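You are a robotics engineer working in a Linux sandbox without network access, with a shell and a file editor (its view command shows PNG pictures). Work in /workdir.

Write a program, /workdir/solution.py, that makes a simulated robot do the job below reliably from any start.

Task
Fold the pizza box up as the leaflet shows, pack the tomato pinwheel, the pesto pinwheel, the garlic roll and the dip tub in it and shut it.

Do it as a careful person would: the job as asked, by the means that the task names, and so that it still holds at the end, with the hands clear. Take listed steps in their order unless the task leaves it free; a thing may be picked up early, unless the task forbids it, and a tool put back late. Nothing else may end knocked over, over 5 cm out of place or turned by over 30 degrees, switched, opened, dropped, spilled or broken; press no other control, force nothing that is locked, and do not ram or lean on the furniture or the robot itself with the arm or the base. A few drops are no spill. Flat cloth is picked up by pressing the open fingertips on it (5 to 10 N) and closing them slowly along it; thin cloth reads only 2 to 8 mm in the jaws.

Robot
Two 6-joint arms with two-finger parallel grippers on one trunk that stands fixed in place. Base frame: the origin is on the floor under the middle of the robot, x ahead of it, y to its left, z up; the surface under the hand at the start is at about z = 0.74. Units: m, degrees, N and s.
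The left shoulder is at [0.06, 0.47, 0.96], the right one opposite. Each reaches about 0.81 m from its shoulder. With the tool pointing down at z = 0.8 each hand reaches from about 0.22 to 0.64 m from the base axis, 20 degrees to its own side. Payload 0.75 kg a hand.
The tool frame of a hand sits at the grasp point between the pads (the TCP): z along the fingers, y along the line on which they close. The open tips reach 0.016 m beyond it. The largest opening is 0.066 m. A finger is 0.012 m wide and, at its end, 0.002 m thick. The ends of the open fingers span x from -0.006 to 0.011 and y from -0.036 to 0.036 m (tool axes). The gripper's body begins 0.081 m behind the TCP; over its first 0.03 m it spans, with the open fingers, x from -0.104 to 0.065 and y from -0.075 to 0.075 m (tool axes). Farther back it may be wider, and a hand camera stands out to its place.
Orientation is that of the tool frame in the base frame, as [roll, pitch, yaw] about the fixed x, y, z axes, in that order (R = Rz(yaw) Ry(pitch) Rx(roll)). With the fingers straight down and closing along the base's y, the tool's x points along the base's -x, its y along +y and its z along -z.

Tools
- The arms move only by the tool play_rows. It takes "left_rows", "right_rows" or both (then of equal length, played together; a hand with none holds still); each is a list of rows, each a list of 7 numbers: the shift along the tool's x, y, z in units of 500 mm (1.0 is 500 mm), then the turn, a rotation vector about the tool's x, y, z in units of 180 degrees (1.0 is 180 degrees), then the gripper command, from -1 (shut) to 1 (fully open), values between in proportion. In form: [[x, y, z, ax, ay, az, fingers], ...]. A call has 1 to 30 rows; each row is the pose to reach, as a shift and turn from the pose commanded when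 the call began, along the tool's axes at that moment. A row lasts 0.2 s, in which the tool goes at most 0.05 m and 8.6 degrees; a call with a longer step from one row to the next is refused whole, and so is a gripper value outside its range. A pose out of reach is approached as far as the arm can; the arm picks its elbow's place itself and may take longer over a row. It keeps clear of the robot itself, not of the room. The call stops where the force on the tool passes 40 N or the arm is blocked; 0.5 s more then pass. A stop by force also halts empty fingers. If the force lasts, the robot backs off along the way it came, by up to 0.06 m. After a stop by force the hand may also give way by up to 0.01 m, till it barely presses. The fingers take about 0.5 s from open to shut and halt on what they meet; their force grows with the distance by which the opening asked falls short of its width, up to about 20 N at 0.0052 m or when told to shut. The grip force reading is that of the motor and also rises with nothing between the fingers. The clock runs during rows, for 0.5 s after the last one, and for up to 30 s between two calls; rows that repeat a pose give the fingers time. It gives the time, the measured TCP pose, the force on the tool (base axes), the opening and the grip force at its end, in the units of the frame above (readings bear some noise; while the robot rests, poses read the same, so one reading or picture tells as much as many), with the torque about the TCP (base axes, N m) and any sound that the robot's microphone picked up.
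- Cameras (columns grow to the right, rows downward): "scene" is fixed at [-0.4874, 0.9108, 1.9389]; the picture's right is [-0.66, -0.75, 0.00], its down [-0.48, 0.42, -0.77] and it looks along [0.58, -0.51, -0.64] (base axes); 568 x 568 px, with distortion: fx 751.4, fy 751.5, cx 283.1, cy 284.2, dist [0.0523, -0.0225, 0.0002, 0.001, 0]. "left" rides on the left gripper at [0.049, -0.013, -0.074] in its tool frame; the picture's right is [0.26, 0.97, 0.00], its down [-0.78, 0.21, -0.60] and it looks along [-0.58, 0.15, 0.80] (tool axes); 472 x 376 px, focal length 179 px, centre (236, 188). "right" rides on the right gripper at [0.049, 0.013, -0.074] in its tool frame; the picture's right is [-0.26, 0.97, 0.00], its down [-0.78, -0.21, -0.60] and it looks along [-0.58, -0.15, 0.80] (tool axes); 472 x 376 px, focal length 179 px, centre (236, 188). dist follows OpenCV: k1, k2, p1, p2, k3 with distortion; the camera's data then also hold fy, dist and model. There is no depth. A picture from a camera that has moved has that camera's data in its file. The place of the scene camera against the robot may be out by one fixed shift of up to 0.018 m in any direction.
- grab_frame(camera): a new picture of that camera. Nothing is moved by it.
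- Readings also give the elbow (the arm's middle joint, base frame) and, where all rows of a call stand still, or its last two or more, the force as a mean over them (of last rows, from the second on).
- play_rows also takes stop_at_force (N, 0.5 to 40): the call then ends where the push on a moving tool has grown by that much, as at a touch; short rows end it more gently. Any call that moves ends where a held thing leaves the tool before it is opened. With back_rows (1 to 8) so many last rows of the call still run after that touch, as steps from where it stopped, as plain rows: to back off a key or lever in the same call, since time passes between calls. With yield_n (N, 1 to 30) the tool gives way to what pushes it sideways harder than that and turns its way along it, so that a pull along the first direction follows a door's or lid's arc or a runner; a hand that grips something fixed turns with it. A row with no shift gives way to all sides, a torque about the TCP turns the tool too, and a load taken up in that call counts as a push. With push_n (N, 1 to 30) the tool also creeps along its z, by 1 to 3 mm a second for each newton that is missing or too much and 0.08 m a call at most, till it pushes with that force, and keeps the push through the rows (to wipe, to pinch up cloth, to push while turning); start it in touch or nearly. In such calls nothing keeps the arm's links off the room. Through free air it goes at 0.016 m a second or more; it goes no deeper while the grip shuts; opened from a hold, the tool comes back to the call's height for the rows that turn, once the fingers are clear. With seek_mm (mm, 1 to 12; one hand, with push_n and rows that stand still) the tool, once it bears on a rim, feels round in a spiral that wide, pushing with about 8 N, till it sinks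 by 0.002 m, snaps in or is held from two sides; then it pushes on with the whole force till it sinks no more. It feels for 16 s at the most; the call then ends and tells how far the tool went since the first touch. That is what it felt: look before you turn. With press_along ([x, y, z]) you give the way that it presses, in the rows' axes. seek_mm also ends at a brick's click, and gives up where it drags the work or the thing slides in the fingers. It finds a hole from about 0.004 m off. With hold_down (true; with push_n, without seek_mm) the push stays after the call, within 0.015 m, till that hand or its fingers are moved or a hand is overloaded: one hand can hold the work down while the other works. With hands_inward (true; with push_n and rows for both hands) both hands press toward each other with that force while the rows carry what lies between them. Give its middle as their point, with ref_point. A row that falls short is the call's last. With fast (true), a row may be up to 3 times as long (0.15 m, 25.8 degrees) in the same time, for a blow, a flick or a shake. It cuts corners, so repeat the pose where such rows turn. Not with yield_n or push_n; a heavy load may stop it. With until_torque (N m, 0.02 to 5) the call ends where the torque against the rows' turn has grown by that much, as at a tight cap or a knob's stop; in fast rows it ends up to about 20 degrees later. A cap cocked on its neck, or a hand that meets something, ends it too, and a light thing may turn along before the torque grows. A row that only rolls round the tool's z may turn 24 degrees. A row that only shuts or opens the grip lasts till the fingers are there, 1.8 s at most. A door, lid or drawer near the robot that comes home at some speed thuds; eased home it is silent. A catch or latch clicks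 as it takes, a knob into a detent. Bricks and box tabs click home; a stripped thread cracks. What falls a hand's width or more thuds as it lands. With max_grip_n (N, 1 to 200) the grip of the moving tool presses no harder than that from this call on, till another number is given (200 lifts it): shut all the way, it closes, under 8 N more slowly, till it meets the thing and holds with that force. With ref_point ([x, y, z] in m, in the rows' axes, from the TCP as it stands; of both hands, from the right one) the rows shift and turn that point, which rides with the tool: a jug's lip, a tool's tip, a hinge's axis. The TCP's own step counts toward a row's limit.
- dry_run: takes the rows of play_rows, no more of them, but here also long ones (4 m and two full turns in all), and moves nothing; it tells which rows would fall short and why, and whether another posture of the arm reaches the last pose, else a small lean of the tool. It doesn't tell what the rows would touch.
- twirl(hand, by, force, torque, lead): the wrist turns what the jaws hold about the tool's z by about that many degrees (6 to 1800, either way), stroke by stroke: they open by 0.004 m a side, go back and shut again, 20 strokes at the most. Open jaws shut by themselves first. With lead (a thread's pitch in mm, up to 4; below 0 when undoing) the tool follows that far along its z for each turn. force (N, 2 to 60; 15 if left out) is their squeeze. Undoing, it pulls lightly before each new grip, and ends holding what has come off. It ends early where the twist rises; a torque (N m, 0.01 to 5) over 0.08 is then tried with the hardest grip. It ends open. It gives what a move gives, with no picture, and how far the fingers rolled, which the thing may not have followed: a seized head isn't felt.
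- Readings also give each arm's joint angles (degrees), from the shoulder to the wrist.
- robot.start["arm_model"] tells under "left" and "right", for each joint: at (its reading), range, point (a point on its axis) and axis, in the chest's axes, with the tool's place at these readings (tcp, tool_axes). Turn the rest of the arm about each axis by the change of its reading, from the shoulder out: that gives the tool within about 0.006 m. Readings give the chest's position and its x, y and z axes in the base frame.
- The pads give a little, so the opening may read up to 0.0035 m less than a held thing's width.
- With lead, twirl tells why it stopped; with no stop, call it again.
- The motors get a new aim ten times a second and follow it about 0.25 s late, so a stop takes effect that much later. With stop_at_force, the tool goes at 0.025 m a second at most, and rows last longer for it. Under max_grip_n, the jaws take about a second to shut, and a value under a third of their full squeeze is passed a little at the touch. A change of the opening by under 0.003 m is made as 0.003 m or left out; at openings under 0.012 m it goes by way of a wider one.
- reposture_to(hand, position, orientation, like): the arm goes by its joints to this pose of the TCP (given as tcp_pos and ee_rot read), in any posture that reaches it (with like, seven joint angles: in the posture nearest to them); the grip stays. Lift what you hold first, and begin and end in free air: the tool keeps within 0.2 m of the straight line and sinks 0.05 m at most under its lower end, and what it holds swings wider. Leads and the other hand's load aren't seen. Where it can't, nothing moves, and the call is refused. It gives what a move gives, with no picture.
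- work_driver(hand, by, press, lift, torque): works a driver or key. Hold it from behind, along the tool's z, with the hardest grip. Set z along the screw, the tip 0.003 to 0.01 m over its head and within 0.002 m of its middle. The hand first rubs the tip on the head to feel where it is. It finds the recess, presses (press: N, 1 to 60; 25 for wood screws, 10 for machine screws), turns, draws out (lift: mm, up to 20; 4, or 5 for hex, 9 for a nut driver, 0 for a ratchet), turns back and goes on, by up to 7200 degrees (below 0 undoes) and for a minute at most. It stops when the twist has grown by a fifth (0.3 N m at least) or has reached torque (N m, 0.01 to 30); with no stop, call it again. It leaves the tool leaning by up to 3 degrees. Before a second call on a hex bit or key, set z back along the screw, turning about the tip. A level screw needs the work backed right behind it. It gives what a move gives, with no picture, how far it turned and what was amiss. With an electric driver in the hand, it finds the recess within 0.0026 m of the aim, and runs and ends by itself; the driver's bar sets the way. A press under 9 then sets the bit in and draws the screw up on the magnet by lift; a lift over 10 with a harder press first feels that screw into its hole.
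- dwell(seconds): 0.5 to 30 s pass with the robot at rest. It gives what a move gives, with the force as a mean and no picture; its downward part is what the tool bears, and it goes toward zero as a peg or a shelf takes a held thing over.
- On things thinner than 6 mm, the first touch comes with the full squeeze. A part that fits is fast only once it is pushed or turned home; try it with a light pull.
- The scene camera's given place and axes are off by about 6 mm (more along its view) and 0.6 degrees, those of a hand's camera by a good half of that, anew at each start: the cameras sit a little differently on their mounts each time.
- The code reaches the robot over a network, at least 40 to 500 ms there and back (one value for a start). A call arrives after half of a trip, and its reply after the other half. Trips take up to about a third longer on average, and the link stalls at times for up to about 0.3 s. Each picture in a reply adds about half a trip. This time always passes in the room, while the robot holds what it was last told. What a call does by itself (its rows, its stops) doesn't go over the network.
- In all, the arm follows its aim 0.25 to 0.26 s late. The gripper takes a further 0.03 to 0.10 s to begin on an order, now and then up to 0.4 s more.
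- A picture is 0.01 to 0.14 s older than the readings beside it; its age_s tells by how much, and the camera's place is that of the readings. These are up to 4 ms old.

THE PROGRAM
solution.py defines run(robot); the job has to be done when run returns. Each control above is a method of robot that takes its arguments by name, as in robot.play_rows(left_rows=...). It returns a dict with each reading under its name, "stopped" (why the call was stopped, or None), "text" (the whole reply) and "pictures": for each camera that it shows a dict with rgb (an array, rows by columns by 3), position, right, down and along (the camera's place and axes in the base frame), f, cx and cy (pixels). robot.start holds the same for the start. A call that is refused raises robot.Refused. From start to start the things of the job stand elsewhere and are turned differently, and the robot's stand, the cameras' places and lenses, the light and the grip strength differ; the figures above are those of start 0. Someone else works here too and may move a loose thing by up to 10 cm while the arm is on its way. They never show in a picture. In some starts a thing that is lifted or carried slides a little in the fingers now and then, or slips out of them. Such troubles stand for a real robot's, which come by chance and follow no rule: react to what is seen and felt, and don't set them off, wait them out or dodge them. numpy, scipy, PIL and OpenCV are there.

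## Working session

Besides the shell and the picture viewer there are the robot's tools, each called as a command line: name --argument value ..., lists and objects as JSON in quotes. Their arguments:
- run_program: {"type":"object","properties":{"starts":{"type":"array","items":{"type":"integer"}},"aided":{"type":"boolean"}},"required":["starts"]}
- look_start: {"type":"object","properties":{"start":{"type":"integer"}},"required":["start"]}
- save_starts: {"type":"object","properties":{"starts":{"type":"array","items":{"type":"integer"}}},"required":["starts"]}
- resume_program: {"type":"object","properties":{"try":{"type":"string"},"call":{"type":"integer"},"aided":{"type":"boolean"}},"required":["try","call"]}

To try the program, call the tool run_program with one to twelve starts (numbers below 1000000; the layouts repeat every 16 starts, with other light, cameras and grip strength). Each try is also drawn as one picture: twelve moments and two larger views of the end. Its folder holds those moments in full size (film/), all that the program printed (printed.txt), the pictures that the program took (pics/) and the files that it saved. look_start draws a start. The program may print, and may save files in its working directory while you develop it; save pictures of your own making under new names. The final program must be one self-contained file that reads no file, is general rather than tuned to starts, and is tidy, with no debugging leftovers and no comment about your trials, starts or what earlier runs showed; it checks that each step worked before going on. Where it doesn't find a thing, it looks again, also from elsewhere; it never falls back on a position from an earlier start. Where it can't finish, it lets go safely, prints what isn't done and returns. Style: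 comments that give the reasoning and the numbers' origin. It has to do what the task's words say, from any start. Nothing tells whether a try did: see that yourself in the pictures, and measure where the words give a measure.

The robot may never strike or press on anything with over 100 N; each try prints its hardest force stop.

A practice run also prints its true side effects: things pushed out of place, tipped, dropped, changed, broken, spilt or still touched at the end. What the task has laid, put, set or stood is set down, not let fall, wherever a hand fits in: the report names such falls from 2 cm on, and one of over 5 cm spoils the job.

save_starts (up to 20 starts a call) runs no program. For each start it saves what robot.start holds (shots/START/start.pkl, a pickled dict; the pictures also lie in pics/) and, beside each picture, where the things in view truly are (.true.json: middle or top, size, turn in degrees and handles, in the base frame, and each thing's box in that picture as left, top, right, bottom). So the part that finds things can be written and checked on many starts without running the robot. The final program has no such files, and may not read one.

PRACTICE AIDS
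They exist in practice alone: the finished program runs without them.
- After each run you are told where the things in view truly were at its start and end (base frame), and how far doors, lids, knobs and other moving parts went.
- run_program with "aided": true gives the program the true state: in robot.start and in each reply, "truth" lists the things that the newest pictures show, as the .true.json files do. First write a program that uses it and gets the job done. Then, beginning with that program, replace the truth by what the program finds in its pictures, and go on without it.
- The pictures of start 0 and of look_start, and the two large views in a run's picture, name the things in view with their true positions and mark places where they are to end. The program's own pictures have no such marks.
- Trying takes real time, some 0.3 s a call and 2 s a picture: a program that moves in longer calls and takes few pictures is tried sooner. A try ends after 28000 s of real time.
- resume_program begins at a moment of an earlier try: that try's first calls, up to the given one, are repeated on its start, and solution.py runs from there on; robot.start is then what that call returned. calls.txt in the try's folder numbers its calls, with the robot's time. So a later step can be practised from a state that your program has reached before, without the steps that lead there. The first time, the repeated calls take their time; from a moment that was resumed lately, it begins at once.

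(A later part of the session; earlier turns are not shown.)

```bash
cd /workdir; cat $(ls -d runs/* | tail -1)/log.txt
```

```text
[36] pressed right tip [ -1.9 -58.8   3.7] off [-1.9  1.2 -0.6] F [ 5.7  3.9 12.1] w 66.1
[37] dragged right tip [ -6.7 -57.3   3.6] off [-6.7  2.7 -0.7] F [-9.9 -6.2 12.4] w 65.9
[40] (426, 449) (101, 102) [436.5 -17.7 740.    5.7] box [435. -18. 741.] 6.0 tilt 0
[44] hold left tip [19.3 59.5  4.9] off [-0.7 -0.5 -0.2] F [ 1.4 -2.  12.9] w 65.9
[44] == checkpoint held call 44 t 87.4
[44] --- 15 4 [ 61.   39.1  97.6 -20.9  36.5 -18.5]
[47] [-14.4  -1.4  -3.9] right tip [-119.4  -50.9    3.4] off [-2.4 -0.9 -1. ] F [-6.1 -6.6  4.8] w 30.1
[48]  right tip [-115.1  -51.     3.7] off [ 1.9 -1.  -0.7] F [-7.5 -2.7  1.9] w 30.8
[49] 2 right tip [-115.1  -51.     4.6] off [ 1.9 -1.  -1.8] F [-3.5  1.4 -6.2] w 30.8
[49] near=1 box [435. -18. 741.] 6.0 tilt 0
[50] 4 right tip [-114.9  -50.9    6.3] off [ 2.  -0.9 -2.1] F [-1.6  2.8 -5.9] w 30.8
[50] near=3 box [435. -18. 741.] 6.0 tilt 0
[51] 7 right tip [-110.7  -50.1   13.3] off [ 5.8 -0.1  1.9] F [-0.9 -0.  -5.8] w 30.1
[51] near=1 box [435. -18. 741.] 6.0 tilt 0
[52] 11 right tip [-108.9  -50.3   17.9] off [ 6.9 -0.3  2.5] F [-1.5 -0.3 -4.7] w 30.1
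[52] near=1 box [435. -18. 741.] 6.0 tilt 0
[53] 16 right tip [-107.9  -50.    22.9] off [6.5 0.  2.5] F [-0.4 -0.4 -4.9] w 30.1
[53] near=1 box [435. -18. 741.] 6.0 tilt 0
[55] near=1 box [435. -18. 741.] 6.0 tilt 0
[55] --- 15 8 [ 61.   39.1  97.6 -20.9  36.5 -18.5]
[58] [-14.4  -1.4  -3.9] right tip [-119.4  -50.6    3.4] off [-2.4 -0.6 -1. ] F [-7.9 -7.4  6.8] w 30.2
[59]  right tip [-113.5  -52.2    3.6] off [ 3.5 -2.2 -0.8] F [-10.2  -5.7   2.6] w 31.0
[60] 2 right tip [-112.7  -52.3    4.5] off [ 4.3 -2.3 -1.9] F [-5.8 -2.5 -5.5] w 31.0
[60] near=2 box [437. -17. 741.] 7.0 tilt 0
[61] 4 right tip [-112.4  -52.5    5.2] off [ 4.4 -2.5 -3.2] F [-7.6 -2.6 -7.3] w 31.0
[61] near=3 box [437. -17. 741.] 7.0 tilt 0
[62] 7 right tip [-111.9  -52.5    7.7] off [ 4.6 -2.5 -3.7] F [-6.4 -2.8 -7.3] w 31.0
[62] near=6 box [437. -17. 741.] 7.0 tilt 0
[63] 11 right tip [-111.3  -52.8   11.1] off [ 4.5 -2.8 -4.3] F [-4.7  0.4 -7.9] w 31.0
[63] near=9 box [438. -17. 742.] 7.0 tilt 0
[64] 16 right tip [-102.   -51.    26.2] off [12.4 -1.   5.8] F [ 2.3  3.  -3.4] w 30.1
[64] near=-0 box [438. -17. 741.] 7.0 tilt 0
[66] near=-0 box [438. -17. 741.] 7.0 tilt 0
[66] --- 30 4 [ 66.6  38.1 104.3 -52.5  33.5  14.7]
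[69] [-12.9  -1.3  -7.5] right tip [-121.1  -48.6    7.5] off [-2.5  1.4 -1. ] F [-7.8 -6.8  7.1] w 30.1
[70]  right tip [-114.7  -52.7    7.9] off [ 3.8 -2.7 -0.6] F [-3.9 -5.4  2.5] w 30.1
[71] 2 right tip [-113.3  -52.4   12.8] off [ 5.2 -2.4  2.3] F [ 0.9  1.7 -5.6] w 30.1
[71] near=0 box [438. -17. 741.] 7.0 tilt 0
[72] 4 right tip [-112.3  -52.3   15.7] off [ 6.1 -2.3  3.2] F [ 1.6  3.3 -5.1] w 30.1
[72] near=0 box [438. -17. 741.] 7.0 tilt 0
[73] 7 right tip [-112.2  -52.8   17.4] off [ 5.8 -2.8  1.9] F [ 1.9  2.1 -6.2] w 30.1
[73] near=0 box [438. -17. 741.] 7.0 tilt 0
[74] 11 right tip [-111.8  -52.5   21.3] off [ 5.5 -2.5  1.8] F [-0.8 -0.9 -5.6] w 30.1
[74] near=0 box [438. -17. 741.] 7.0 tilt 0
[75] 16 right tip [-110.8  -51.9   28.1] off [ 5.1 -1.9  3.6] F [-0.7  0.7 -5.7] w 30.1
[75] near=0 box [438. -17. 741.] 7.0 tilt 0
[77] near=0 box [438. -17. 741.] 7.0 tilt 0
[77] --- 30 8 [ 66.6  38.1 104.3 -52.5  33.5  14.7]
[80] [-12.9  -1.3  -7.5] right tip [-121.8  -49.2    7.4] off [-3.3  0.8 -1.1] F [-6.8 -5.5  7.9] w 30.1
[81]  right tip [-112.9  -56.1    8.2] off [ 5.6 -6.1 -0.3] F [-6.3 -3.4  2.7] w 30.6
[82] 2 right tip [-108.5  -56.    13.8] off [ 9.9 -6.   3.3] F [ 0.8  0.5 -4.3] w 30.1
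[82] near=-0 box [438. -17. 741.] 7.0 tilt 0
[83] 4 right tip [-107.2  -55.9   16.1] off [11.2 -5.9  3.6] F [ 0.9  1.9 -5.2] w 30.1
[83] near=-0 box [438. -17. 741.] 7.0 tilt 0
[84] 7 right tip [-106.9  -55.8   20. ] off [11.1 -5.8  4.5] F [ 2.   3.1 -5.3] w 30.1
[84] near=0 box [438. -17. 741.] 7.0 tilt 0
[85] 11 right tip [-106.8  -56.2   23.3] off [10.5 -6.2  3.8] F [-0.4 -0.6 -4.4] w 30.1
[85] near=0 box [438. -17. 741.] 7.0 tilt 0
[86] 16 right tip [-104.6  -56.2   28.3] off [11.3 -6.2  3.7] F [-0.5  0.  -5.2] w 30.1
[86] near=0 box [438. -17. 741.] 7.0 tilt 0
[88] near=0 box [438. -17. 741.] 7.0 tilt 0
[88] --- 42 4 [ 71.1  39.7 107.7 -74.8  39.1  39.1]
[91] [-11.1  -1.1 -10. ] right tip [-121.2  -49.8   10.6] off [-0.9  0.2 -0.7] F [-3.3 -5.   3.8] w 30.1
[92]  right tip [-116.4  -52.1   11.1] off [ 4.  -2.1 -0.2] F [-3.2 -5.5  2.4] w 30.1
[93] 2 right tip [-114.4  -52.4   16.4] off [ 5.9 -2.4  3. ] F [ 2.3  5.6 -6.4] w 30.1
[93] near=0 box [438. -17. 741.] 7.0 tilt 0
[94] 4 right tip [-114.5  -54.6   17. ] off [ 5.7 -4.6  1.6] F [ 2.1  5.9 -5.8] w 30.1
[94] near=0 box [438. -17. 741.] 7.0 tilt 0
[95] 7 right tip [-115.1  -57.1   18.5] off [ 4.8 -7.1  0.1] F [ 1.4  3.3 -5.4] w 30.1
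[95] near=0 box [438. -17. 741.] 7.0 tilt 0
[96] 11 right tip [-114.8  -57.1   22.4] off [ 4.3 -7.1  0. ] F [ 1.2  1.2 -5.4] w 30.1
[96] near=0 box [438. -17. 741.] 7.0 tilt 0
[97] 16 right tip [-114.1  -56.4   28.5] off [ 3.6 -6.4  1.1] F [ 0.2  1.2 -5.2] w 30.1
[97] near=0 box [438. -17. 741.] 7.0 tilt 0
[99] near=0 box [438. -17. 741.] 7.0 tilt 0
[99] --- 42 8 [ 71.1  39.7 107.7 -74.8  39.1  39.1]
[102] [-11.1  -1.1 -10. ] right tip [-123.8  -48.9   10.2] off [-3.5  1.1 -1.2] F [-6.8 -6.3  8.1] w 29.9
[103]  right tip [-114.9  -54.2   11.5] off [ 5.5 -4.2  0.1] F [-6.1 -3.9  2.2] w 30.6
[104] 2 right tip [-110.   -57.2   17.8] off [10.3 -7.2  4.4] F [ 2.   3.5 -5. ] w 30.1
[104] near=-0 box [438. -17. 741.] 7.0 tilt 0
[105] 4 right tip [-108.8  -59.8   19.9] off [11.3 -9.8  4.5] F [ 1.8  4.2 -5.2] w 30.1
[105] near=-0 box [438. -17. 741.] 7.0 tilt 0
[106] 7 right tip [-108.8  -60.1   22.4] off [ 11.  -10.1   4. ] F [ 2.5  5.1 -6.5] w 30.1
[106] near=0 box [438. -17. 741.] 7.0 tilt 0
[107] 11 right tip [-108.9  -60.    25. ] off [ 10.2 -10.    2.6] F [ 2.3  4.  -6.1] w 30.1
[107] near=0 box [438. -17. 741.] 7.0 tilt 0
[108] 16 right tip [-107.2  -61.    30.9] off [ 10.5 -11.    3.5] F [-0.1  2.8 -5.1] w 30.1
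[108] near=0 box [438. -17. 741.] 7.0 tilt 0
[110] near=0 box [438. -17. 741.] 7.0 tilt 0
```

```bash
cd /workdir && ls && cat build.py lib.py && cat src/a_math.py src/b_box.py
```

```text
build.py
cal.pkl
lib.py
mont.py
pics
runs
shots
solution.py
src
start0
t1.py
t2.py
t3.py
t4.py
t5.py
t6.py
t7.py
t8.py
t9.py
v
#!/usr/bin/env python3
"""build.py EXP [run checkpoint] : dev solution.py from src/[a-z]_*.py + dev.py + src/EXP.py"""
import sys,glob,pickle,base64,zlib
s=''.join(open(f).read() for f in sorted(glob.glob('src/[a-y]_*.py')))
res=None
if len(sys.argv)>2:
    run=glob.glob(f'runs/{sys.argv[2]}*')[0]
    n,st=pickle.load(open(run+'/ck.pkl','rb'))[sys.argv[3]]; res=(n,base64.b64encode(zlib.compress(st)).decode()); print('resume',run,n)
s+=f'RESUME={res!r}\n'+open('src/dev.py').read()+open('src/xc.py').read()+open(f'src/{sys.argv[1]}.py').read()
compile(s,'solution.py','exec'); open('solution.py','w').write(s)
import glob as _g,pickle,sys
for _f in sorted(_g.glob('/workdir/src/[a-y]_*.py')): exec(compile(open(_f).read(),_f,'exec'))
from mont import mont
np.set_printoptions(precision=1, suppress=True, linewidth=220)
def rundir(r): return sorted(_g.glob(f'/workdir/runs/{r}*'))[0]
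def load(r): return pickle.load(open(rundir(r)+'/log.pkl','rb'))
def camof(e):
    (name,p),=e['pictures'].items(); p=dict(p); p['rgb']=cv2.imdecode(e['jpg'],1)
    est=Estimate(); est.x=e['x'].copy(); est.C=e['C'].copy()
    return est,est.place(Camera(name,p,e['arm'][name][3] if name in HANDS else None))
import cv2
import numpy as np
from scipy.ndimage import map_coordinates
from scipy.spatial.transform import Rotation

# Lengths are millimetres and angles degrees throughout; only the calls to the robot use metres.
HANDS = ("left", "right")
UP = np.array([0.0, 0.0, 1.0])


def turn(vec):
    return cv2.Rodrigues(np.radians(np.asarray(vec, float)))[0]


def turn_vec(R):
    return Rotation.from_matrix(R).as_rotvec(degrees=True)


def Rx(a):
    return turn([a, 0, 0])


def Ry(a):
    return turn([0, a, 0])


def Rz(a):
    return turn([0, 0, a])


def vec(*a):
    return np.array(a, float)


def norm(v):
    return float(np.linalg.norm(v))


def unit(v):
    return np.asarray(v, float) / norm(v)


def cos(a):
    return np.cos(np.radians(a))


def sin(a):
    return np.sin(np.radians(a))


def atan2(y, x):
    return np.degrees(np.arctan2(y, x))


def wrap(a):
    return (a + 180) % 360 - 180


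class Trouble(Exception):
    """A step did not come out as it should."""


# ---------------------------------------------------------------- the arm

# Link lengths from robot.start["arm_model"], with all joints turned back to zero.
UPPER = vec(59.55, 0, 300)
FORE = 300.0
WRIST_TO_TCP = 199.7
DOWN = np.diag([-1.0, 1.0, -1.0])
SHOULDER = {"left": vec(60, 470, 960), "right": vec(60, -470, 960)}


def forward(hand, q):
    """TCP, tool axes and the six joints' axes and points."""
    s = SHOULDER[hand]
    R0 = Rz(q[0])
    elbow = s + R0 @ Ry(q[1]) @ UPPER
    R2 = R0 @ Ry(q[1] + q[2])
    wrist = elbow + R2[:, 2] * FORE
    R3 = R2 @ Rz(q[3])
    R = R3 @ Ry(q[4]) @ Rz(q[5])
    axes = np.array([UP, R0[:, 1], R0[:, 1], R2[:, 2], R3[:, 1], R[:, 2]])
    return wrist + R[:, 2] * WRIST_TO_TCP, R, axes, np.array([s, s, elbow, wrist, wrist, wrist])


def inverse(hand, p, R):
    """The joints for a tool pose (elbow up, wrist bent down), or None out of reach."""
    w = p - R[:, 2] * WRIST_TO_TCP - SHOULDER[hand]
    a, skew = norm(UPPER), atan2(UPPER[0], UPPER[2])
    c = (w @ w - a * a - FORE * FORE) / (2 * a * FORE)
    if c > 0.9995:
        return None
    bend = np.degrees(np.arccos(c))
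    q0 = atan2(w[1], w[0])
    q1 = atan2(np.hypot(w[0], w[1]), w[2]) - atan2(FORE * sin(bend), a + FORE * c) - skew
    M = (Rz(q0) @ Ry(q1 + bend + skew)).T @ R
    q4 = np.degrees(np.arccos(np.clip(M[2, 2], -1, 1)))
    return vec(q0, q1, bend + skew, atan2(M[1, 2], M[0, 2]), q4, atan2(M[2, 1], -M[2, 0]))


def weight_torque(hand, q):
    """Rough torque of the arm's own weight on each joint (N m): three lumps, upper arm to hand."""
    _, R, axes, at = forward(hand, q)
    torque = np.zeros(6)
    for last, kg, c in ((1, 0.8, 0.3 * at[1] + 0.7 * at[2]), (2, 0.75, 0.4 * at[2] + 0.6 * at[3]),
                        (5, 0.9, at[3] + 90 * R[:, 2] - 12 * R[:, 0])):
        arm = (c - at[:last + 1]) / 1000
        torque[:last + 1] += 9.81 * kg * (axes[:last + 1, 1] * arm[:, 0] - axes[:last + 1, 0] * arm[:, 1])
    return torque


def tool(azimuth, lean, roll=0.0):
    """Fingers leaning from straight down toward an azimuth; at roll 0 the camera is underneath."""
    return Rz(azimuth) @ Ry(-lean) @ DOWN @ Rz(roll)


def aimed(azimuth, lean, closing):
    """As tool(), rolled so that the tool's y lies as nearly as it can along `closing`."""
    z = tool(azimuth, lean)[:, 2]
    y = unit(closing - z * (z @ closing))
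    return np.array([np.cross(y, z), y, z]).T


# ---------------------------------------------------------------- the box

# Box frame: origin on the table under the middle of the base, +y toward the front wall, -y toward
# the lid, +x toward the side that is far from the robot. Outlines are those of the flat blank.
CARD = 3.0


def mirror(outline):
    return [(-x, y) for x, y in outline[::-1]]


def both(half):
    return half + mirror(half)


def blank():
    """name: (parent, a point of its crease, the crease's axis for folding inward, outline)."""
    panels = {
        "base": (None, (0, 0), (0, 0), both([(81.5, -86.5), (81.5, 86.5)])),
        "front": ("base", (0, 86.5), (1, 0), both([(81.6, 86.5), (81.6, 136.5)])),
        "top": ("front", (0, 136.5), (1, 0), both([(78, 136.5), (78, 143.6)])),
        "inner": ("top", (0, 143.6), (1, 0),
                  both([(78, 143.6), (75.5, 192), (62, 192), (60, 195), (29, 195), (27, 192)])),
        "back": ("base", (0, -86.5), (-1, 0), both([(81.4, -136.6), (81.4, -86.5)])),
        "lid": ("back", (0, -136.6), (-1, 0), both([(77.2, -299), (77.3, -136.6)])),
        "flap": ("lid", (0, -299), (-1, 0), both([(60, -340.3), (71, -299)])),
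    }
    for s, side in ((1, "far"), (-1, "near")):
        f = (lambda outline: outline) if s > 0 else mirror
        panels[side] = ("base", (81.5 * s, 0), (0, -s),
                        f([(81.5, -83.3), (131.5, -83.3), (131.5, 83.3), (81.5, 83.3)]))
        panels[side + " front ear"] = (side, (0, 83.3), (1, 0), f(
            [(84.9, 83.3), (129.7, 83.3), (129.7, 123.8), (119, 142.4), (84.9, 142.4)]))
        panels[side + " back ear"] = (side, (0, -83.3), (-1, 0), f(
            [(84.9, -139.4), (119.2, -139.4), (129.7, -120), (129.7, -83.3), (84.9, -83.3)]))
        panels[side + " wing"] = ("lid", (77.3 * s, 0), (0, -s), f(
            [(77.3, -291), (117.9, -275.5), (118, -188), (109.8, -169.3), (101.4, -156.6),
             (93.5, -148.6), (86, -143.3), (77.3, -141.8)]))
    return {k: (v[0], vec(*v[1], CARD / 2), vec(*v[2], 0), np.array(v[3], float)) for k, v in panels.items()}


PANELS = blank()
NAMES = list(PANELS)
SLOT = [(26.8, 77), (26.8, 81.5), (63.2, 81.5), (63.2, 77)]


def inside(outline, p):
    a, b = outline[:, None], np.roll(outline, -1, 0)[:, None]
    across = (a[..., 1] > p[:, 1]) != (b[..., 1] > p[:, 1])
    x = a[..., 0] + (b[..., 0] - a[..., 0]) * (p[:, 1] - a[..., 1]) / (b[..., 1] - a[..., 1] + 1e-9)
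    return (across & (p[:, 0] < x)).sum(0) % 2 == 1


def edge_samples():
    """Points every 4 mm along the panels' rims: panel, place, outward normal, the panel beyond a crease."""
    rims = [(n, PANELS[n][3]) for n in NAMES] + [("base", np.array(s)) for s in (SLOT, mirror(SLOT))]
    panel, place, normal, beyond = [], [], [], []
    for name, outline in rims:
        for a, b in zip(outline, np.roll(outline, -1, 0)):
            length = norm(b - a)
            if length < 4:
                continue
            count, t = max(1, int(length / 4)), (b - a) / length
            p = a + np.outer(1.5 + (np.arange(count) + 0.5) / count * (length - 3), t)
            n = vec(t[1], -t[0])
            other = np.full(count, -1)
            for k, m in enumerate(NAMES):
                if m != name:
                    other[inside(PANELS[m][3], p + n)] = k
            panel += [NAMES.index(name)] * count
            place += list(p)
            normal += [n] * count
            beyond += list(other)
    return np.array(panel), np.array(place), np.array(normal), np.array(beyond)


EDGE_PANEL, EDGE_PLACE, EDGE_NORMAL, EDGE_BEYOND = edge_samples()


def ancestry():
    moves = np.zeros((len(NAMES), len(NAMES)), bool)
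    for i, name in enumerate(NAMES):
        while name != "base":
            moves[i, NAMES.index(name)] = True
            name = PANELS[name][0]
    return moves


MOVED_BY = ancestry()


def fold(angles, R=np.eye(3), t=np.zeros(3)):
    """For each panel the map (R, t) from the flat blank to its folded place."""
    out = {"base": (R, t)}
    for name, (parent, pivot, axis, _) in PANELS.items():
        if parent:
            Rp, tp = out[parent]
            Q = turn(axis * angles.get(name, 0.0))
            out[name] = (Rp @ Q, tp + Rp @ (pivot - Q @ pivot))
    return out
```

```bash
cd /workdir && cat src/c_est.py src/d_move.py
```

```text
# ---------------------------------------------------------------- seeing


class Camera:
    """A picture with the place it was taken from."""

    def __init__(self, name, pic, q=None):
        self.name, self.q, self.rgb = name, q, np.asarray(pic["rgb"])
        self.given = (np.array(pic["position"]) * 1000, np.array([pic["right"], pic["down"], pic["along"]]).T)
        self.p, self.R = self.given
        self.f = vec(pic["f"], pic.get("fy", pic["f"]))
        self.centre = vec(pic["cx"], pic["cy"]) - 0.5
        self.dist = np.array(pic["dist"]) if "dist" in pic else None
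        im = self.rgb.astype(np.float32)
        self.light = cv2.GaussianBlur(im.mean(2), (0, 0), 0.7)
        # Card is far redder than it is blue; the table, the leaflet and the robot are grey.
        self.brown = cv2.GaussianBlur(im[..., 0] - im[..., 2], (0, 0), 0.7)

    def project(self, P):
        Q = (P - self.p) @ self.R
        x = Q[..., :2] / np.maximum(Q[..., 2:], 1.0)
        if self.dist is not None:
            k1, k2, p1, p2, k3 = self.dist
            r2, a, b = np.minimum((x * x).sum(-1, keepdims=True), 1), x[..., :1], x[..., 1:]
            x = x * (1 + r2 * (k1 + r2 * (k2 + r2 * k3))) + np.concatenate(
                [2 * p1 * a * b + p2 * (r2 + 2 * a * a), p1 * (r2 + 2 * b * b) + 2 * p2 * a * b], -1)
        return x * self.f + self.centre

    def sample(self, image, u, outside=np.nan):
        return map_coordinates(image, [u[..., 1], u[..., 0]], order=1, cval=outside)


# Layout of the estimate: for each arm 6 joint offsets, 2 flexes under weight and the camera's seat
# (shift, turn); the scene camera's seat; the box's x, y, table height and yaw; one angle a crease.
ARM_AT = {"left": 0, "right": 14}
SCENE_AT, BOX_AT, CREASE_AT = 28, 34, 38
STATE = CREASE_AT + len(NAMES)


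class Estimate:
    """All that is only known from pictures, as one Gaussian, updated picture by picture."""

    def __init__(self):
        arm = [0.7, 0.5, 0.5, 2.0, 0.7, 4.0, 0.05, 0.1, 2.2, 2.2, 2.2, 0.4, 0.4, 0.4]
        spread = vec(*arm, *arm, 12, 12, 12, 0.7, 0.7, 0.7, 20, 20, 0.5, 4, *[0.02] * len(NAMES))
        self.x, self.C = np.zeros(STATE), np.diag(spread ** 2)
        self.x[BOX_AT + 2] = 740

    def joint_error(self, hand, q, x=None):
        x = (self.x if x is None else x)[ARM_AT[hand]:]
        return x[:6] + vec(0, x[6], x[7], 0, 0, 0) * weight_torque(hand, q)

    def box(self, x=None):
        x = self.x if x is None else x
        return Rz(x[BOX_AT + 3]), x[BOX_AT:BOX_AT + 3].copy()

    def angles(self, x=None):
        return dict(zip(NAMES, (self.x if x is None else x)[CREASE_AT:STATE]))

    def panels(self, x=None):
        return fold(self.angles(x), *self.box(x))

    def reset(self, i, value, spread):
        self.x[i] = value
        self.C[i, :] = self.C[:, i] = 0
        self.C[i, i] = spread ** 2

    def expect(self, name, angle, spread):
        self.reset(CREASE_AT + NAMES.index(name), angle, spread)

    def shaken(self, shift, yaw):
        for i, s in ((0, shift), (1, shift), (3, yaw)):
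            self.C[BOX_AT + i, BOX_AT + i] += s * s

    def seat(self, cam, x):
        """Put the camera where x says (x[STATE:] is this picture's own small error).

        Returns the screws (index, turn axis, point, shift) by which the entries of x move it."""
        p, R = cam.given
        eye, none = np.eye(3), np.zeros(3)
        if cam.name == "scene":
            i, pivot, frame, screws = SCENE_AT, p, eye, []
        else:
            a = ARM_AT[cam.name]
            p0, R0 = forward(cam.name, cam.q)[:2]
            pivot, frame, axes, at = forward(cam.name, cam.q + self.joint_error(cam.name, cam.q, x))
            p, R, i = pivot + frame @ R0.T @ (p - p0), frame @ R0.T @ R, a + 8
            load = weight_torque(cam.name, cam.q)
            screws = [(a + j, axes[j], at[j], none) for j in range(6)]
            screws += [(a + 5 + j, axes[j] * load[j], at[j], none) for j in (1, 2)]
        for first, axes in ((i, frame), (STATE, eye)):
            p, R = p + axes @ x[first:first + 3], turn(axes @ x[first + 3:first + 6]) @ R
            screws += [(first + j, none, p, axes[:, j]) for j in range(3)]
            screws += [(first + 3 + j, axes[:, j], p, none) for j in range(3)]
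        cam.p, cam.R = p, R
        return screws

    def place(self, cam):
        self.seat(cam, np.r_[self.x, np.zeros(6)])
        return cam

    def rims(self, cam, x):
        """The rim samples on the faces that look toward the camera: places and outward normals."""
        panels = self.panels(x)
        P, N = np.zeros((len(EDGE_PANEL), 3)), np.zeros((len(EDGE_PANEL), 3))
        facing = np.zeros(len(EDGE_PANEL))
        for k, name in enumerate(NAMES):
            R, t = panels[name]
            m = EDGE_PANEL == k
            mid = EDGE_PLACE[m] @ R[:, :2].T + R[:, 2] * CARD / 2 + t
            facing[m] = (cam.p - mid) @ R[:, 2] / np.linalg.norm(cam.p - mid, axis=1)
            P[m] = mid + np.outer(np.sign(facing[m]), R[:, 2] * CARD / 2)
            N[m] = EDGE_NORMAL[m] @ R[:, :2].T
        return panels, P, N, facing

    @staticmethod
    def crossings(cam, panels, P):
        """For the sight line to each point: is card in front of it, is card behind it?"""
        ray = P - cam.p
        depth = np.linalg.norm(ray, axis=1)
        before, behind = np.zeros(len(P), bool), np.zeros(len(P), bool)
        for name, (R, t) in panels.items():
            o, d = (cam.p - t) @ R, ray @ R
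            s = (CARD / 2 - o[2]) / np.where(abs(d[:, 2]) < 1e-6, 1e-6, d[:, 2])
            hit = (s > 0) & inside(PANELS[name][3], o[:2] + s[:, None] * d[:, :2])
            before |= hit & (s * depth < depth - 2)
            behind |= hit & (s * depth >= depth - 2)
        return before, behind

    def update(self, cam, hidden=None, rounds=7):
        """Pull the estimate onto the card's edges in a picture. Returns (matched, expected) samples."""
        own = [0.2] * 3 + [0.01] * 3 if cam.name == "scene" else [0.7] * 3 + [0.15] * 3
        prior = np.r_[self.x, np.zeros(6)]
        C = np.zeros((STATE + 6, STATE + 6))
        C[:STATE, :STATE], C[STATE:, STATE:] = self.C, np.diag(vec(*own) ** 2)
        info, x, wide = np.linalg.inv(C), prior.copy(), C
        level = np.percentile(cam.brown, 92)
        robot = cv2.dilate((cv2.blur(cam.light, (7, 7)) < 48).astype(np.float32), np.ones((5, 5)))
        for k in range(rounds):
            screws = self.seat(cam, x)
            panels, P, N, facing = self.rims(cam, x)
            u = cam.project(P)
            ok = (EDGE_BEYOND < 0) & ((P - cam.p) @ cam.R[:, 2] > 25) & (abs(facing) > 0.12)
            ok &= cam.sample(robot, u, 1) == 0
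            i = np.flatnonzero(ok)
            before, behind = self.crossings(cam, panels, P[i] + N[i] * 1.5)
            i = i[~before & ~behind]
            P, N, u = P[i], N[i], u[i]
            if len(i) < 8:
                return 0, len(i)
            D = np.stack([cam.project(P + e * 0.1) - u for e in np.eye(3)], -1) * 10
            tangent = np.cross(np.array([panels[n][0][:, 2] for n in NAMES])[EDGE_PANEL[i]], N)
            n = np.einsum("nij,nj->ni", D, tangent)[:, ::-1] * [1, -1]
            n /= np.linalg.norm(n, axis=1)[:, None] + 1e-9
            n *= np.sign(np.einsum("ni,nij,nj->n", n, D, N))[:, None]
            g = np.einsum("ni,nij->nj", n, D)
            J = np.zeros((len(i), STATE + 6))
            swing = lambda axis, at: (g * np.cross(np.radians(axis), P - at)).sum(1)
            for j, axis, at, shift in screws:
                J[:, j] = -swing(axis, at) - g @ shift
            J[:, BOX_AT:BOX_AT + 3] = g
            J[:, BOX_AT + 3] = swing(UP, x[BOX_AT:BOX_AT + 3])
            for j, name in enumerate(NAMES):
                R, t = panels[name]
                J[:, CREASE_AT + j] = swing(R @ PANELS[name][2], R @ PANELS[name][1] + t) * MOVED_BY[EDGE_PANEL[i], j]
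            # Search as far as the doubt that is left; it is narrowed from round to round.
            reach = np.clip(2.5 * np.sqrt(((J @ wide) * J).sum(1)), 2.5, 30)
            s = np.arange(-np.ceil(reach.max()) - 1.5, np.ceil(reach.max()) + 1.6, 0.5)
            line = u[:, None] + s[:, None] * n[:, None]
            profile = cam.sample(cam.brown, line)
            fall, s = np.nan_to_num(profile[:, :-4] - profile[:, 4:]), s[2:-2]
            fall[cam.sample(robot, line[:, 2:-2], 1) > 0] = 0
            best = np.argmax(fall * np.exp(-0.4 * (s / reach[:, None]) ** 2) * (abs(s) <= reach[:, None]), 1)
            best, row = np.clip(best, 1, len(s) - 2), np.arange(len(i))
            a, b, c = fall[row, best - 1], fall[row, best], fall[row, best + 1]
            miss = s[best] + 0.5 * np.clip((a - c) / (2 * np.minimum(a - 2 * b + c, -1e-6)), -1, 1)
            found = (b > 0.2 * level) & (a > 0) & (c > 0)
            step, scale = np.zeros(STATE + 6), np.maximum(0.6, reach / 5)
            for _ in range(5):
                # Neighbouring samples share their errors, so four of them count as one.
                w = found / (1 + ((miss - J @ step) / scale) ** 2) ** 1.5 / scale ** 2 / 4
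                H = info + J.T @ (J * w[:, None])
                step = np.linalg.solve(H, J.T @ (w * miss) + info @ (prior - x))
            x = x + step
            post = np.linalg.inv(H)
            wide = post + C * 0.3 ** (k + 1)
        good = found & (abs(miss - J @ step) < 1.2)
        self.seat(cam, x)
        self.x, self.C = x[:STATE], (post + post.T)[:STATE, :STATE] / 2
        cam.fit = (u, miss[:, None] * n + u, found, good, i)
        return int(good.sum()), len(i)


# ---------------------------------------------------------------- moving

# Where a joint comes to rest against its command (degrees), after rising and after falling:
# a fixed part plus a part per N m of the arm's weight. Measured on slow steps in free air.
TRAIL_RISING = (vec(-0.18, -0.27, -0.49, -0.15, -0.25, -0.1), vec(0, 0.061, 0.11, 0, 0.27, 0))
TRAIL_FALLING = (vec(0.17, 0.62, 0.21, 0.15, 0.19, 0.1), vec(0, 0.242, 0.167, 0, 0.27, 0))
# The middle of the line between the two fingertips, in tool axes.
TIP = vec(2.5, 0, 16)
OPEN = 66.0
# The joints' servo stiffness (N m a degree) and the range that they may be sent to.
STIFFNESS = vec(2.5, 4.6, 4.0, 1.4, 0.65, 0.2)
LOWEST, HIGHEST = vec(-170, -100, 14, -170, 4, -170), vec(170, 69, 170, 170, 120, 170)


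class Arm:
    def __init__(self, hand, reading, estimate):
        self.hand, self.est = hand, estimate
        self.read(reading)
        self.goal, self.way, self.trim = self.q.copy(), np.zeros(6), np.zeros(6)
        self.sent = forward(hand, self.q - self.trail(self.q))[:2]
        self.gap, self.push = OPEN, np.zeros(3)

    def read(self, r):
        h = self.hand
        p, R = np.array(r[h + "_tcp_pos"]) * 1000, Rotation.from_euler("xyz", r[h + "_ee_rot"], degrees=True)
        self.q = inverse(h, p, R.as_matrix())
        if self.q is None:
            self.q = np.delete(r[h + "_joint angles"], 2) * (vec(-1, 1, 1, -1, 1, -1) if h == "left" else 1)
        self.force, self.width = np.array(r[h + "_force"]), r[h + "_grip_width"] * 1000

    def trail(self, q):
        load = weight_torque(self.hand, q)
        rising, falling = (a + b * load for a, b in (TRAIL_RISING, TRAIL_FALLING))
        return (rising * (1 + self.way) + falling * (1 - self.way)) / 2

    def pose(self, q=None):
        """Where the fingertips truly are, and the tool's true axes."""
        q = self.q if q is None else q
        p, R = forward(self.hand, q + self.est.joint_error(self.hand, q))[:2]
        return p + R @ TIP, R

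    def aim(self):
        return self.pose(self.goal)

    def joints_for(self, p, R):
        q = inverse(self.hand, p - R @ TIP, R)
        if q is None or (q < LOWEST).any() or (q > HIGHEST).any():
            raise Trouble(f"the {self.hand} arm can't reach {np.round(p)} {q}")
        return q - self.est.joint_error(self.hand, q)

    def lever(self, q):
        """Joint torques (N m) for each newton at the fingertips."""
        p, R, axes, at = forward(self.hand, q)
        return np.cross(axes, p + R @ TIP - at) / 1000

    def command(self, q):
        """The pose to send so that the joints come to rest at q, given the way each one turns."""
        self.way = np.clip(self.way + (q - self.goal) / 0.06, -1, 1)
        self.goal = q
        return forward(self.hand, q - self.trail(q) + self.trim + self.lever(q) @ self.push / STIFFNESS)[:2]


class Rig:
    """The robot with both arms steered by true fingertip poses."""

    def __init__(self, robot):
        self.robot, self.est = robot, Estimate()
        self.arm = {h: Arm(h, robot.start, self.est) for h in HANDS}

    def took(self, reply):
        self.reply = reply
        for arm in self.arm.values():
            arm.read(reply)

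    def anchor(self, hand, p, R):
        """Rows are relative to the last command, so set that once by an absolute move."""
        arm = self.arm[hand]
        arm.goal, arm.trim = arm.q, np.zeros(6)
        p, R = arm.sent = arm.command(arm.joints_for(p, R))
        self.took(self.robot.reposture_to(hand=hand, position=(p / 1000).tolist(),
                                          orientation=Rotation.from_matrix(R).as_euler("xyz", degrees=True).tolist()))

    def play(self, tracks, **options):
        """tracks: for each hand a list of (joints, gap), one a row. Returns why it stopped, or None."""
        count = max(len(t) for t in tracks.values())
        poses = {h: [self.arm[h].sent + (self.arm[h].gap,)] for h in tracks}
        for k in range(count):
            new = {h: self.arm[h].command(t[min(k, len(t) - 1)][0]) + (t[min(k, len(t) - 1)][1],)
                   for h, t in tracks.items()}
            # The limits of a row are 50 mm and 8.6 degrees.
            parts = int(np.ceil(max(1, *(max(norm(new[h][0] - poses[h][-1][0]) / 48,
                                             norm(turn_vec(poses[h][-1][1].T @ new[h][1])) / 8.3) for h in tracks))))
            for h, (p, R, gap) in new.items():
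                p0, R0, _ = poses[h][-1]
                w = turn_vec(R0.T @ R)
                poses[h] += [(p0 + (p - p0) * j / parts, R0 @ turn(w * j / parts), gap) for j in range(1, parts + 1)]
        for first in range(1, len(poses[h]), 30):
            rows = {}
            for h in tracks:
                arm, part = self.arm[h], poses[h][first:first + 30]
                p0, R0 = arm.sent
                rows[h + "_rows"] = [np.r_[R0.T @ (p - p0) / 500, turn_vec(R0.T @ R) / 180,
                                           np.clip(2 * gap / OPEN - 1, -1, 1)].tolist() for p, R, gap in part]
                arm.sent, arm.gap = part[-1][:2], part[-1][2]
            self.took(self.robot.play_rows(**rows, **options))
            short = [k + ": " + str(v) for k, v in self.reply.items() if "out of reach" in k]
            if self.reply["stopped"] or short:
                raise Trouble(self.reply["stopped"] or short[0])
        return None

    def track(self, hand, points, step):
        """Rows along straight lines through (tip, axes[, gap]) points, `step` mm a row."""
        arm = self.arm[hand]
        (p0, R0), gap0, rows = arm.aim(), arm.gap, []
        for point in points:
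            p, R, gap = point[0], point[1], point[2] if len(point) > 2 else gap0
            w = turn_vec(R0.T @ R)
            n = int(np.ceil(max(norm(p - p0) / step, norm(w) / min(7.0, step * 0.6), abs(gap - gap0) / 20, 1e-3)))
            rows += [(arm.joints_for(p0 + (p - p0) * k / n, R0 @ turn(w * k / n)), gap0 + (gap - gap0) * k / n)
                     for k in range(1, n + 1)]
            p0, R0, gap0 = p, R, gap
        if step < 8:
            # Take up the joints' friction before the tips have anywhere to go.
            lead = rows[0][0] - arm.goal
            rows.insert(0, (arm.goal + np.clip(lead, -0.12, 0.12), arm.gap))
        return rows

    def move(self, step=35.0, rest=0, options={}, **paths):
        tracks = {h: self.track(h, path, step) for h, path in paths.items()}
        return self.play({h: t + t[-1:] * rest for h, t in tracks.items()}, **options)

    def travel(self, rest=0, **paths):
        """Through free air, straight in the joints, which keeps the wrist from flipping."""
        tracks = {}
        for h, path in paths.items():
            arm = self.arm[h]
            q0, gap, rows = arm.goal, arm.gap, []
            for point in path:
                q, gap = arm.joints_for(*point[:2]), point[2] if len(point) > 2 else gap
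                n = int(np.ceil(max(abs(q - q0) / vec(3.5, 3.5, 4, 6, 6, 7)) + 1e-6))
                rows += [(q0 + (q - q0) * k / n, gap) for k in range(1, n + 1)]
                q0 = q
            tracks[h] = rows + rows[-1:] * rest
        self.play(tracks)

    def look(self, name):
        pic = self.robot.grab_frame(camera=name)["pictures"][name]
        return self.est.place(Camera(name, pic, self.arm[name].q if name in HANDS else None))
```

```bash
cd /workdir && cat src/dev.py src/xc.py src/x1.py; ls runs; ls start0 start0/pics
```

```text
# ---- dev helpers
import pickle, base64, time, traceback, zlib
np.set_printoptions(precision=1, suppress=True, linewidth=220)
_LOG=[]; _TXT=open('log.txt','w'); _ST={'calls':0,'truth':{}, 'ck':{}}
SHORT={'right side':'near','left side':'far','right front ear':'near front ear','left front ear':'far front ear','right back ear':'near back ear','left back ear':'far back ear','front wall':'front','wall top':'top','inner wall':'inner','back wall':'back','lid':'lid','lid flap':'flap','right lid wing':'near wing','left lid wing':'far wing'}
def say(*a):
    print(f"[{_ST['calls']}]",*[round(float(x),1) if isinstance(x,(float,np.floating)) else x for x in a],file=_TXT,flush=True)
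class Spy:
    def __init__(s,r):
        s.r=r; s.start=r.start; s.Refused=r.Refused; s.note(r.start)
    def note(s,d):
        for t in d.get('truth',[]) or []:
            n=t['name'].replace('pizza box ',''); t=dict(t); t['call']=_ST['calls']; _ST['truth'][SHORT.get(n,n)]=t
    def __getattr__(s,n):
        def f(**k):
            d=getattr(s.r,n)(**k); _ST['calls']+=1; s.note(d)
            e={a:b for a,b in d.items() if a not in('pictures','text')}; e['fn']=n; e['call']=_ST['calls']
            e['pictures']={c:{a:b for a,b in p.items() if a!='rgb'} for c,p in d.get('pictures',{}).items()}
            rig=_ST.get('rig')
            if rig: e['x']=rig.est.x.copy(); e['arm']={h:(a.goal.copy(),a.way.copy(),a.sent,a.q.copy()) for h,a in rig.arm.items()}
            if n=='grab_frame' and rig: e['C']=rig.est.C.astype(np.float64); e['jpg']=cv2.imencode('.png',d['pictures'][k['camera']]['rgb'])[1]
            _LOG.append(e)
            ex=[l for l in d.get('text','').split('\n') if not l.startswith(('left','right','time','chest','taken'))]
            if d.get('stopped') or any(ex): say('   !!',n,d.get('stopped'),ex)
            return d
        return f
def truth(*names):
    T=_ST['truth']; o=[]
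    for n in names or [k for k in NAMES if k in T]:
        if n in T and 'now' in T[n]:
            if names or abs(T[n]['now'])>.5: o.append(f"{n}={T[n]['now']:.0f}"+('' if _ST['calls']-T[n]['call']<3 else '(old)'))
    b=T.get('pizza box')
    if b: o.append(f"box {np.array(b['centre'])*1000} {wrap(b['yaw']+180)} tilt {b.get('tilt')}"+('' if _ST['calls']-b['call']<3 else '(old)'))
    return ' '.join(o)
def checkpoint(rig,name):
    r=rig.robot; rig.robot=None
    _ST['ck'][name]=(_ST['calls'],pickle.dumps(rig.state() if hasattr(rig,'state') else {k:v for k,v in vars(rig).items() if k not in('arm','est','robot','reply')}|{'arm':{h:{k:v for k,v in vars(a).items() if k!='est'} for h,a in rig.arm.items()},'est':vars(rig.est)})); rig.robot=r
    say('== checkpoint',name,'call',_ST['calls'],'t',rig.reply.get('time'))
def restore(rig):
    if RESUME is None: return False
    _ST['calls']=RESUME[0]; S=pickle.loads(zlib.decompress(base64.b64decode(RESUME[1])))
    vars(rig.est).update(S.pop('est'))
    for h,a in S.pop('arm').items(): vars(rig.arm[h]).update(a)
    vars(rig).update(S); rig.reply=rig.robot.start; return True
def dump():
    pickle.dump(_LOG,open('log.pkl','wb')); pickle.dump(_ST['ck'],open('ck.pkl','wb'))
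def where(rig,h,tag=''):
    B,c=rig.est.box(); a=rig.arm[h]; p=B.T@(a.pose()[0]-c); g=B.T@(a.aim()[0]-c)
    say(tag,h,'tip',p,'off',p-g,'F',B.T@a.force,'w',a.width)
def run(robot):
    try: main(Spy(robot))
    except Exception: say(traceback.format_exc()); print('CRASH',traceback.format_exc()[-300:])
    finally: dump()
PARK={'left':(vec(330,400,980),tool(-10,10)),'right':(vec(330,-400,980),tool(10,10))}
def calib(rig):
    b=_ST['truth']['pizza box']; e=rig.est
    e.x[BOX_AT:BOX_AT+2]=np.array(b['centre'][:2])*1000; e.x[BOX_AT+3]=wrap(b['yaw']+180)
    for h in HANDS: rig.anchor(h,*PARK[h])
    say('scene',e.update(rig.look('scene')))
    for h,s in(('right',-1),('left',1)):
        for y,x,z,az,lean,roll in [(110,-30,130,55,0,0),(60,-70,90,20,25,-40),(60,30,90,90,25,40),(0,-40,70,50,35,60),(20,40,70,50,35,-60),(100,-90,60,45,5,70),(90,60,60,45,15,-50)]:
            B,c=e.box(); p=c+B@vec(x,y*s-(40 if s<0 else 0),z); R=tool(-s*az,lean,roll*s)
            try: rig.travel(**{h:[(p,R)]},rest=1)
            except Trouble as t: say(t); continue
            where(rig,h); say(e.update(rig.look(h)),e.x[ARM_AT[h]:][:14],e.x[BOX_AT:BOX_AT+4])
        rig.travel(**{h:[PARK[h]]})
    say(np.sqrt(np.diag(e.C))[:38])
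def P(rig,x,y,z):
    B,c=rig.est.box(); return c+B@vec(x,y,z)
def fing(R,gap,side):
    """offset from the tip-middle to the inner tip edge of one finger"""
    return R@vec(0,side*gap/2,0)
def drag(rig,h,at,az,lean,to,yaw,f=7):
    e=rig.est; B,c=e.box(); R=tool(az,lean); a=rig.arm[h]; p=P(rig,*at,3+5*sin(lean))
    rig.travel(**{h:[(p+[0,0,40],R,66)]}); rig.move(step=5,**{h:[(p,R)]}); a.push=vec(0,0,-f); rig.move(**{h:[(p,R)]}); where(rig,h,'pressed')
    Q=Rz(yaw-e.x[BOX_AT+3]); c2=vec(*to,c[2]); p2=c2+Q@(p-c)
    rig.move(step=4,**{h:[(p2,Q@R)]}); e.x[BOX_AT:BOX_AT+2]=to; e.x[BOX_AT+3]=yaw; where(rig,h,'dragged')
    a.push=vec(0,0,0); rig.move(step=8,**{h:[(p2+[0,0,50],Q@R)]}); e.shaken(8,4)
    say(e.update(rig.look('scene')),e.update(rig.look(h)),e.x[BOX_AT:BOX_AT+4],truth())
def hold(rig,h,x,y,az,lean,f=9,gap=0):
    B,c=rig.est.box(); R=B@tool(az,lean); p=P(rig,x,y,3+5*sin(lean))
    rig.travel(**{h:[(p+[0,0,40],R,gap)]}); rig.move(step=5,**{h:[(p,R)]}); rig.arm[h].push=vec(0,0,-f); rig.move(**{h:[(p,R)]}); where(rig,h,'hold')
def main(robot):
    rig=_ST['rig']=Rig(robot); e=rig.est; restore(rig)
    drag(rig,'right',(0,-60),50,15,(450,-20),0)
    rig.travel(right=[(P(rig,-100,-120,110),tool(40,10))])
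    hold(rig,'left',20,60,-60,25,12,66)
    checkpoint(rig,'held')
    B,c=e.box(); a=rig.arm['right']
    for lean,f,y in((15,4,-50),(15,8,-50),(30,4,-50),(30,8,-50),(42,4,-50),(42,8,-50)):
        R=B@Ry(-lean)@aimed(0,0,vec(-1,0,0)); o=fing(R,30,1); T=lambda x,z:(P(rig,x,y,z+2*sin(lean))-o,R,30)
        say('---',lean,f,inverse('right',T(-131,0)[0],R))
        rig.travel(right=[T(-137,25)]); rig.move(step=3,right=[T(-137,0)]); a.push=vec(0,0,-1.5); rig.move(step=2,right=[T(-131.5,0)]); where(rig,'right',o)
        a.push=vec(f,0,-1.5); rig.move(step=2,right=[T(-131.5,0)]); where(rig,'right')
        a.push=vec(f,0,0)
        for z in(2,4,7,11,16):
            rig.move(step=1,right=[T(-81.5-np.sqrt(2500-z*z),z)]); where(rig,'right',z); say(truth('near'))
        a.push=vec(0,0,0); rig.move(step=5,right=[T(-140,25)]); rig.look('scene'); say(truth('near'))
        if _ST['truth']['near']['now']>3: break
002_start13
003_start12
003_start13
003_start2
004_start13
004_start5
005_start13
006_start13
007_start13
008_start13
start0:
pics

start0/pics:
000_left.json
000_left.png
000_right.json
000_right.png
000_scene.json
000_scene.png
```

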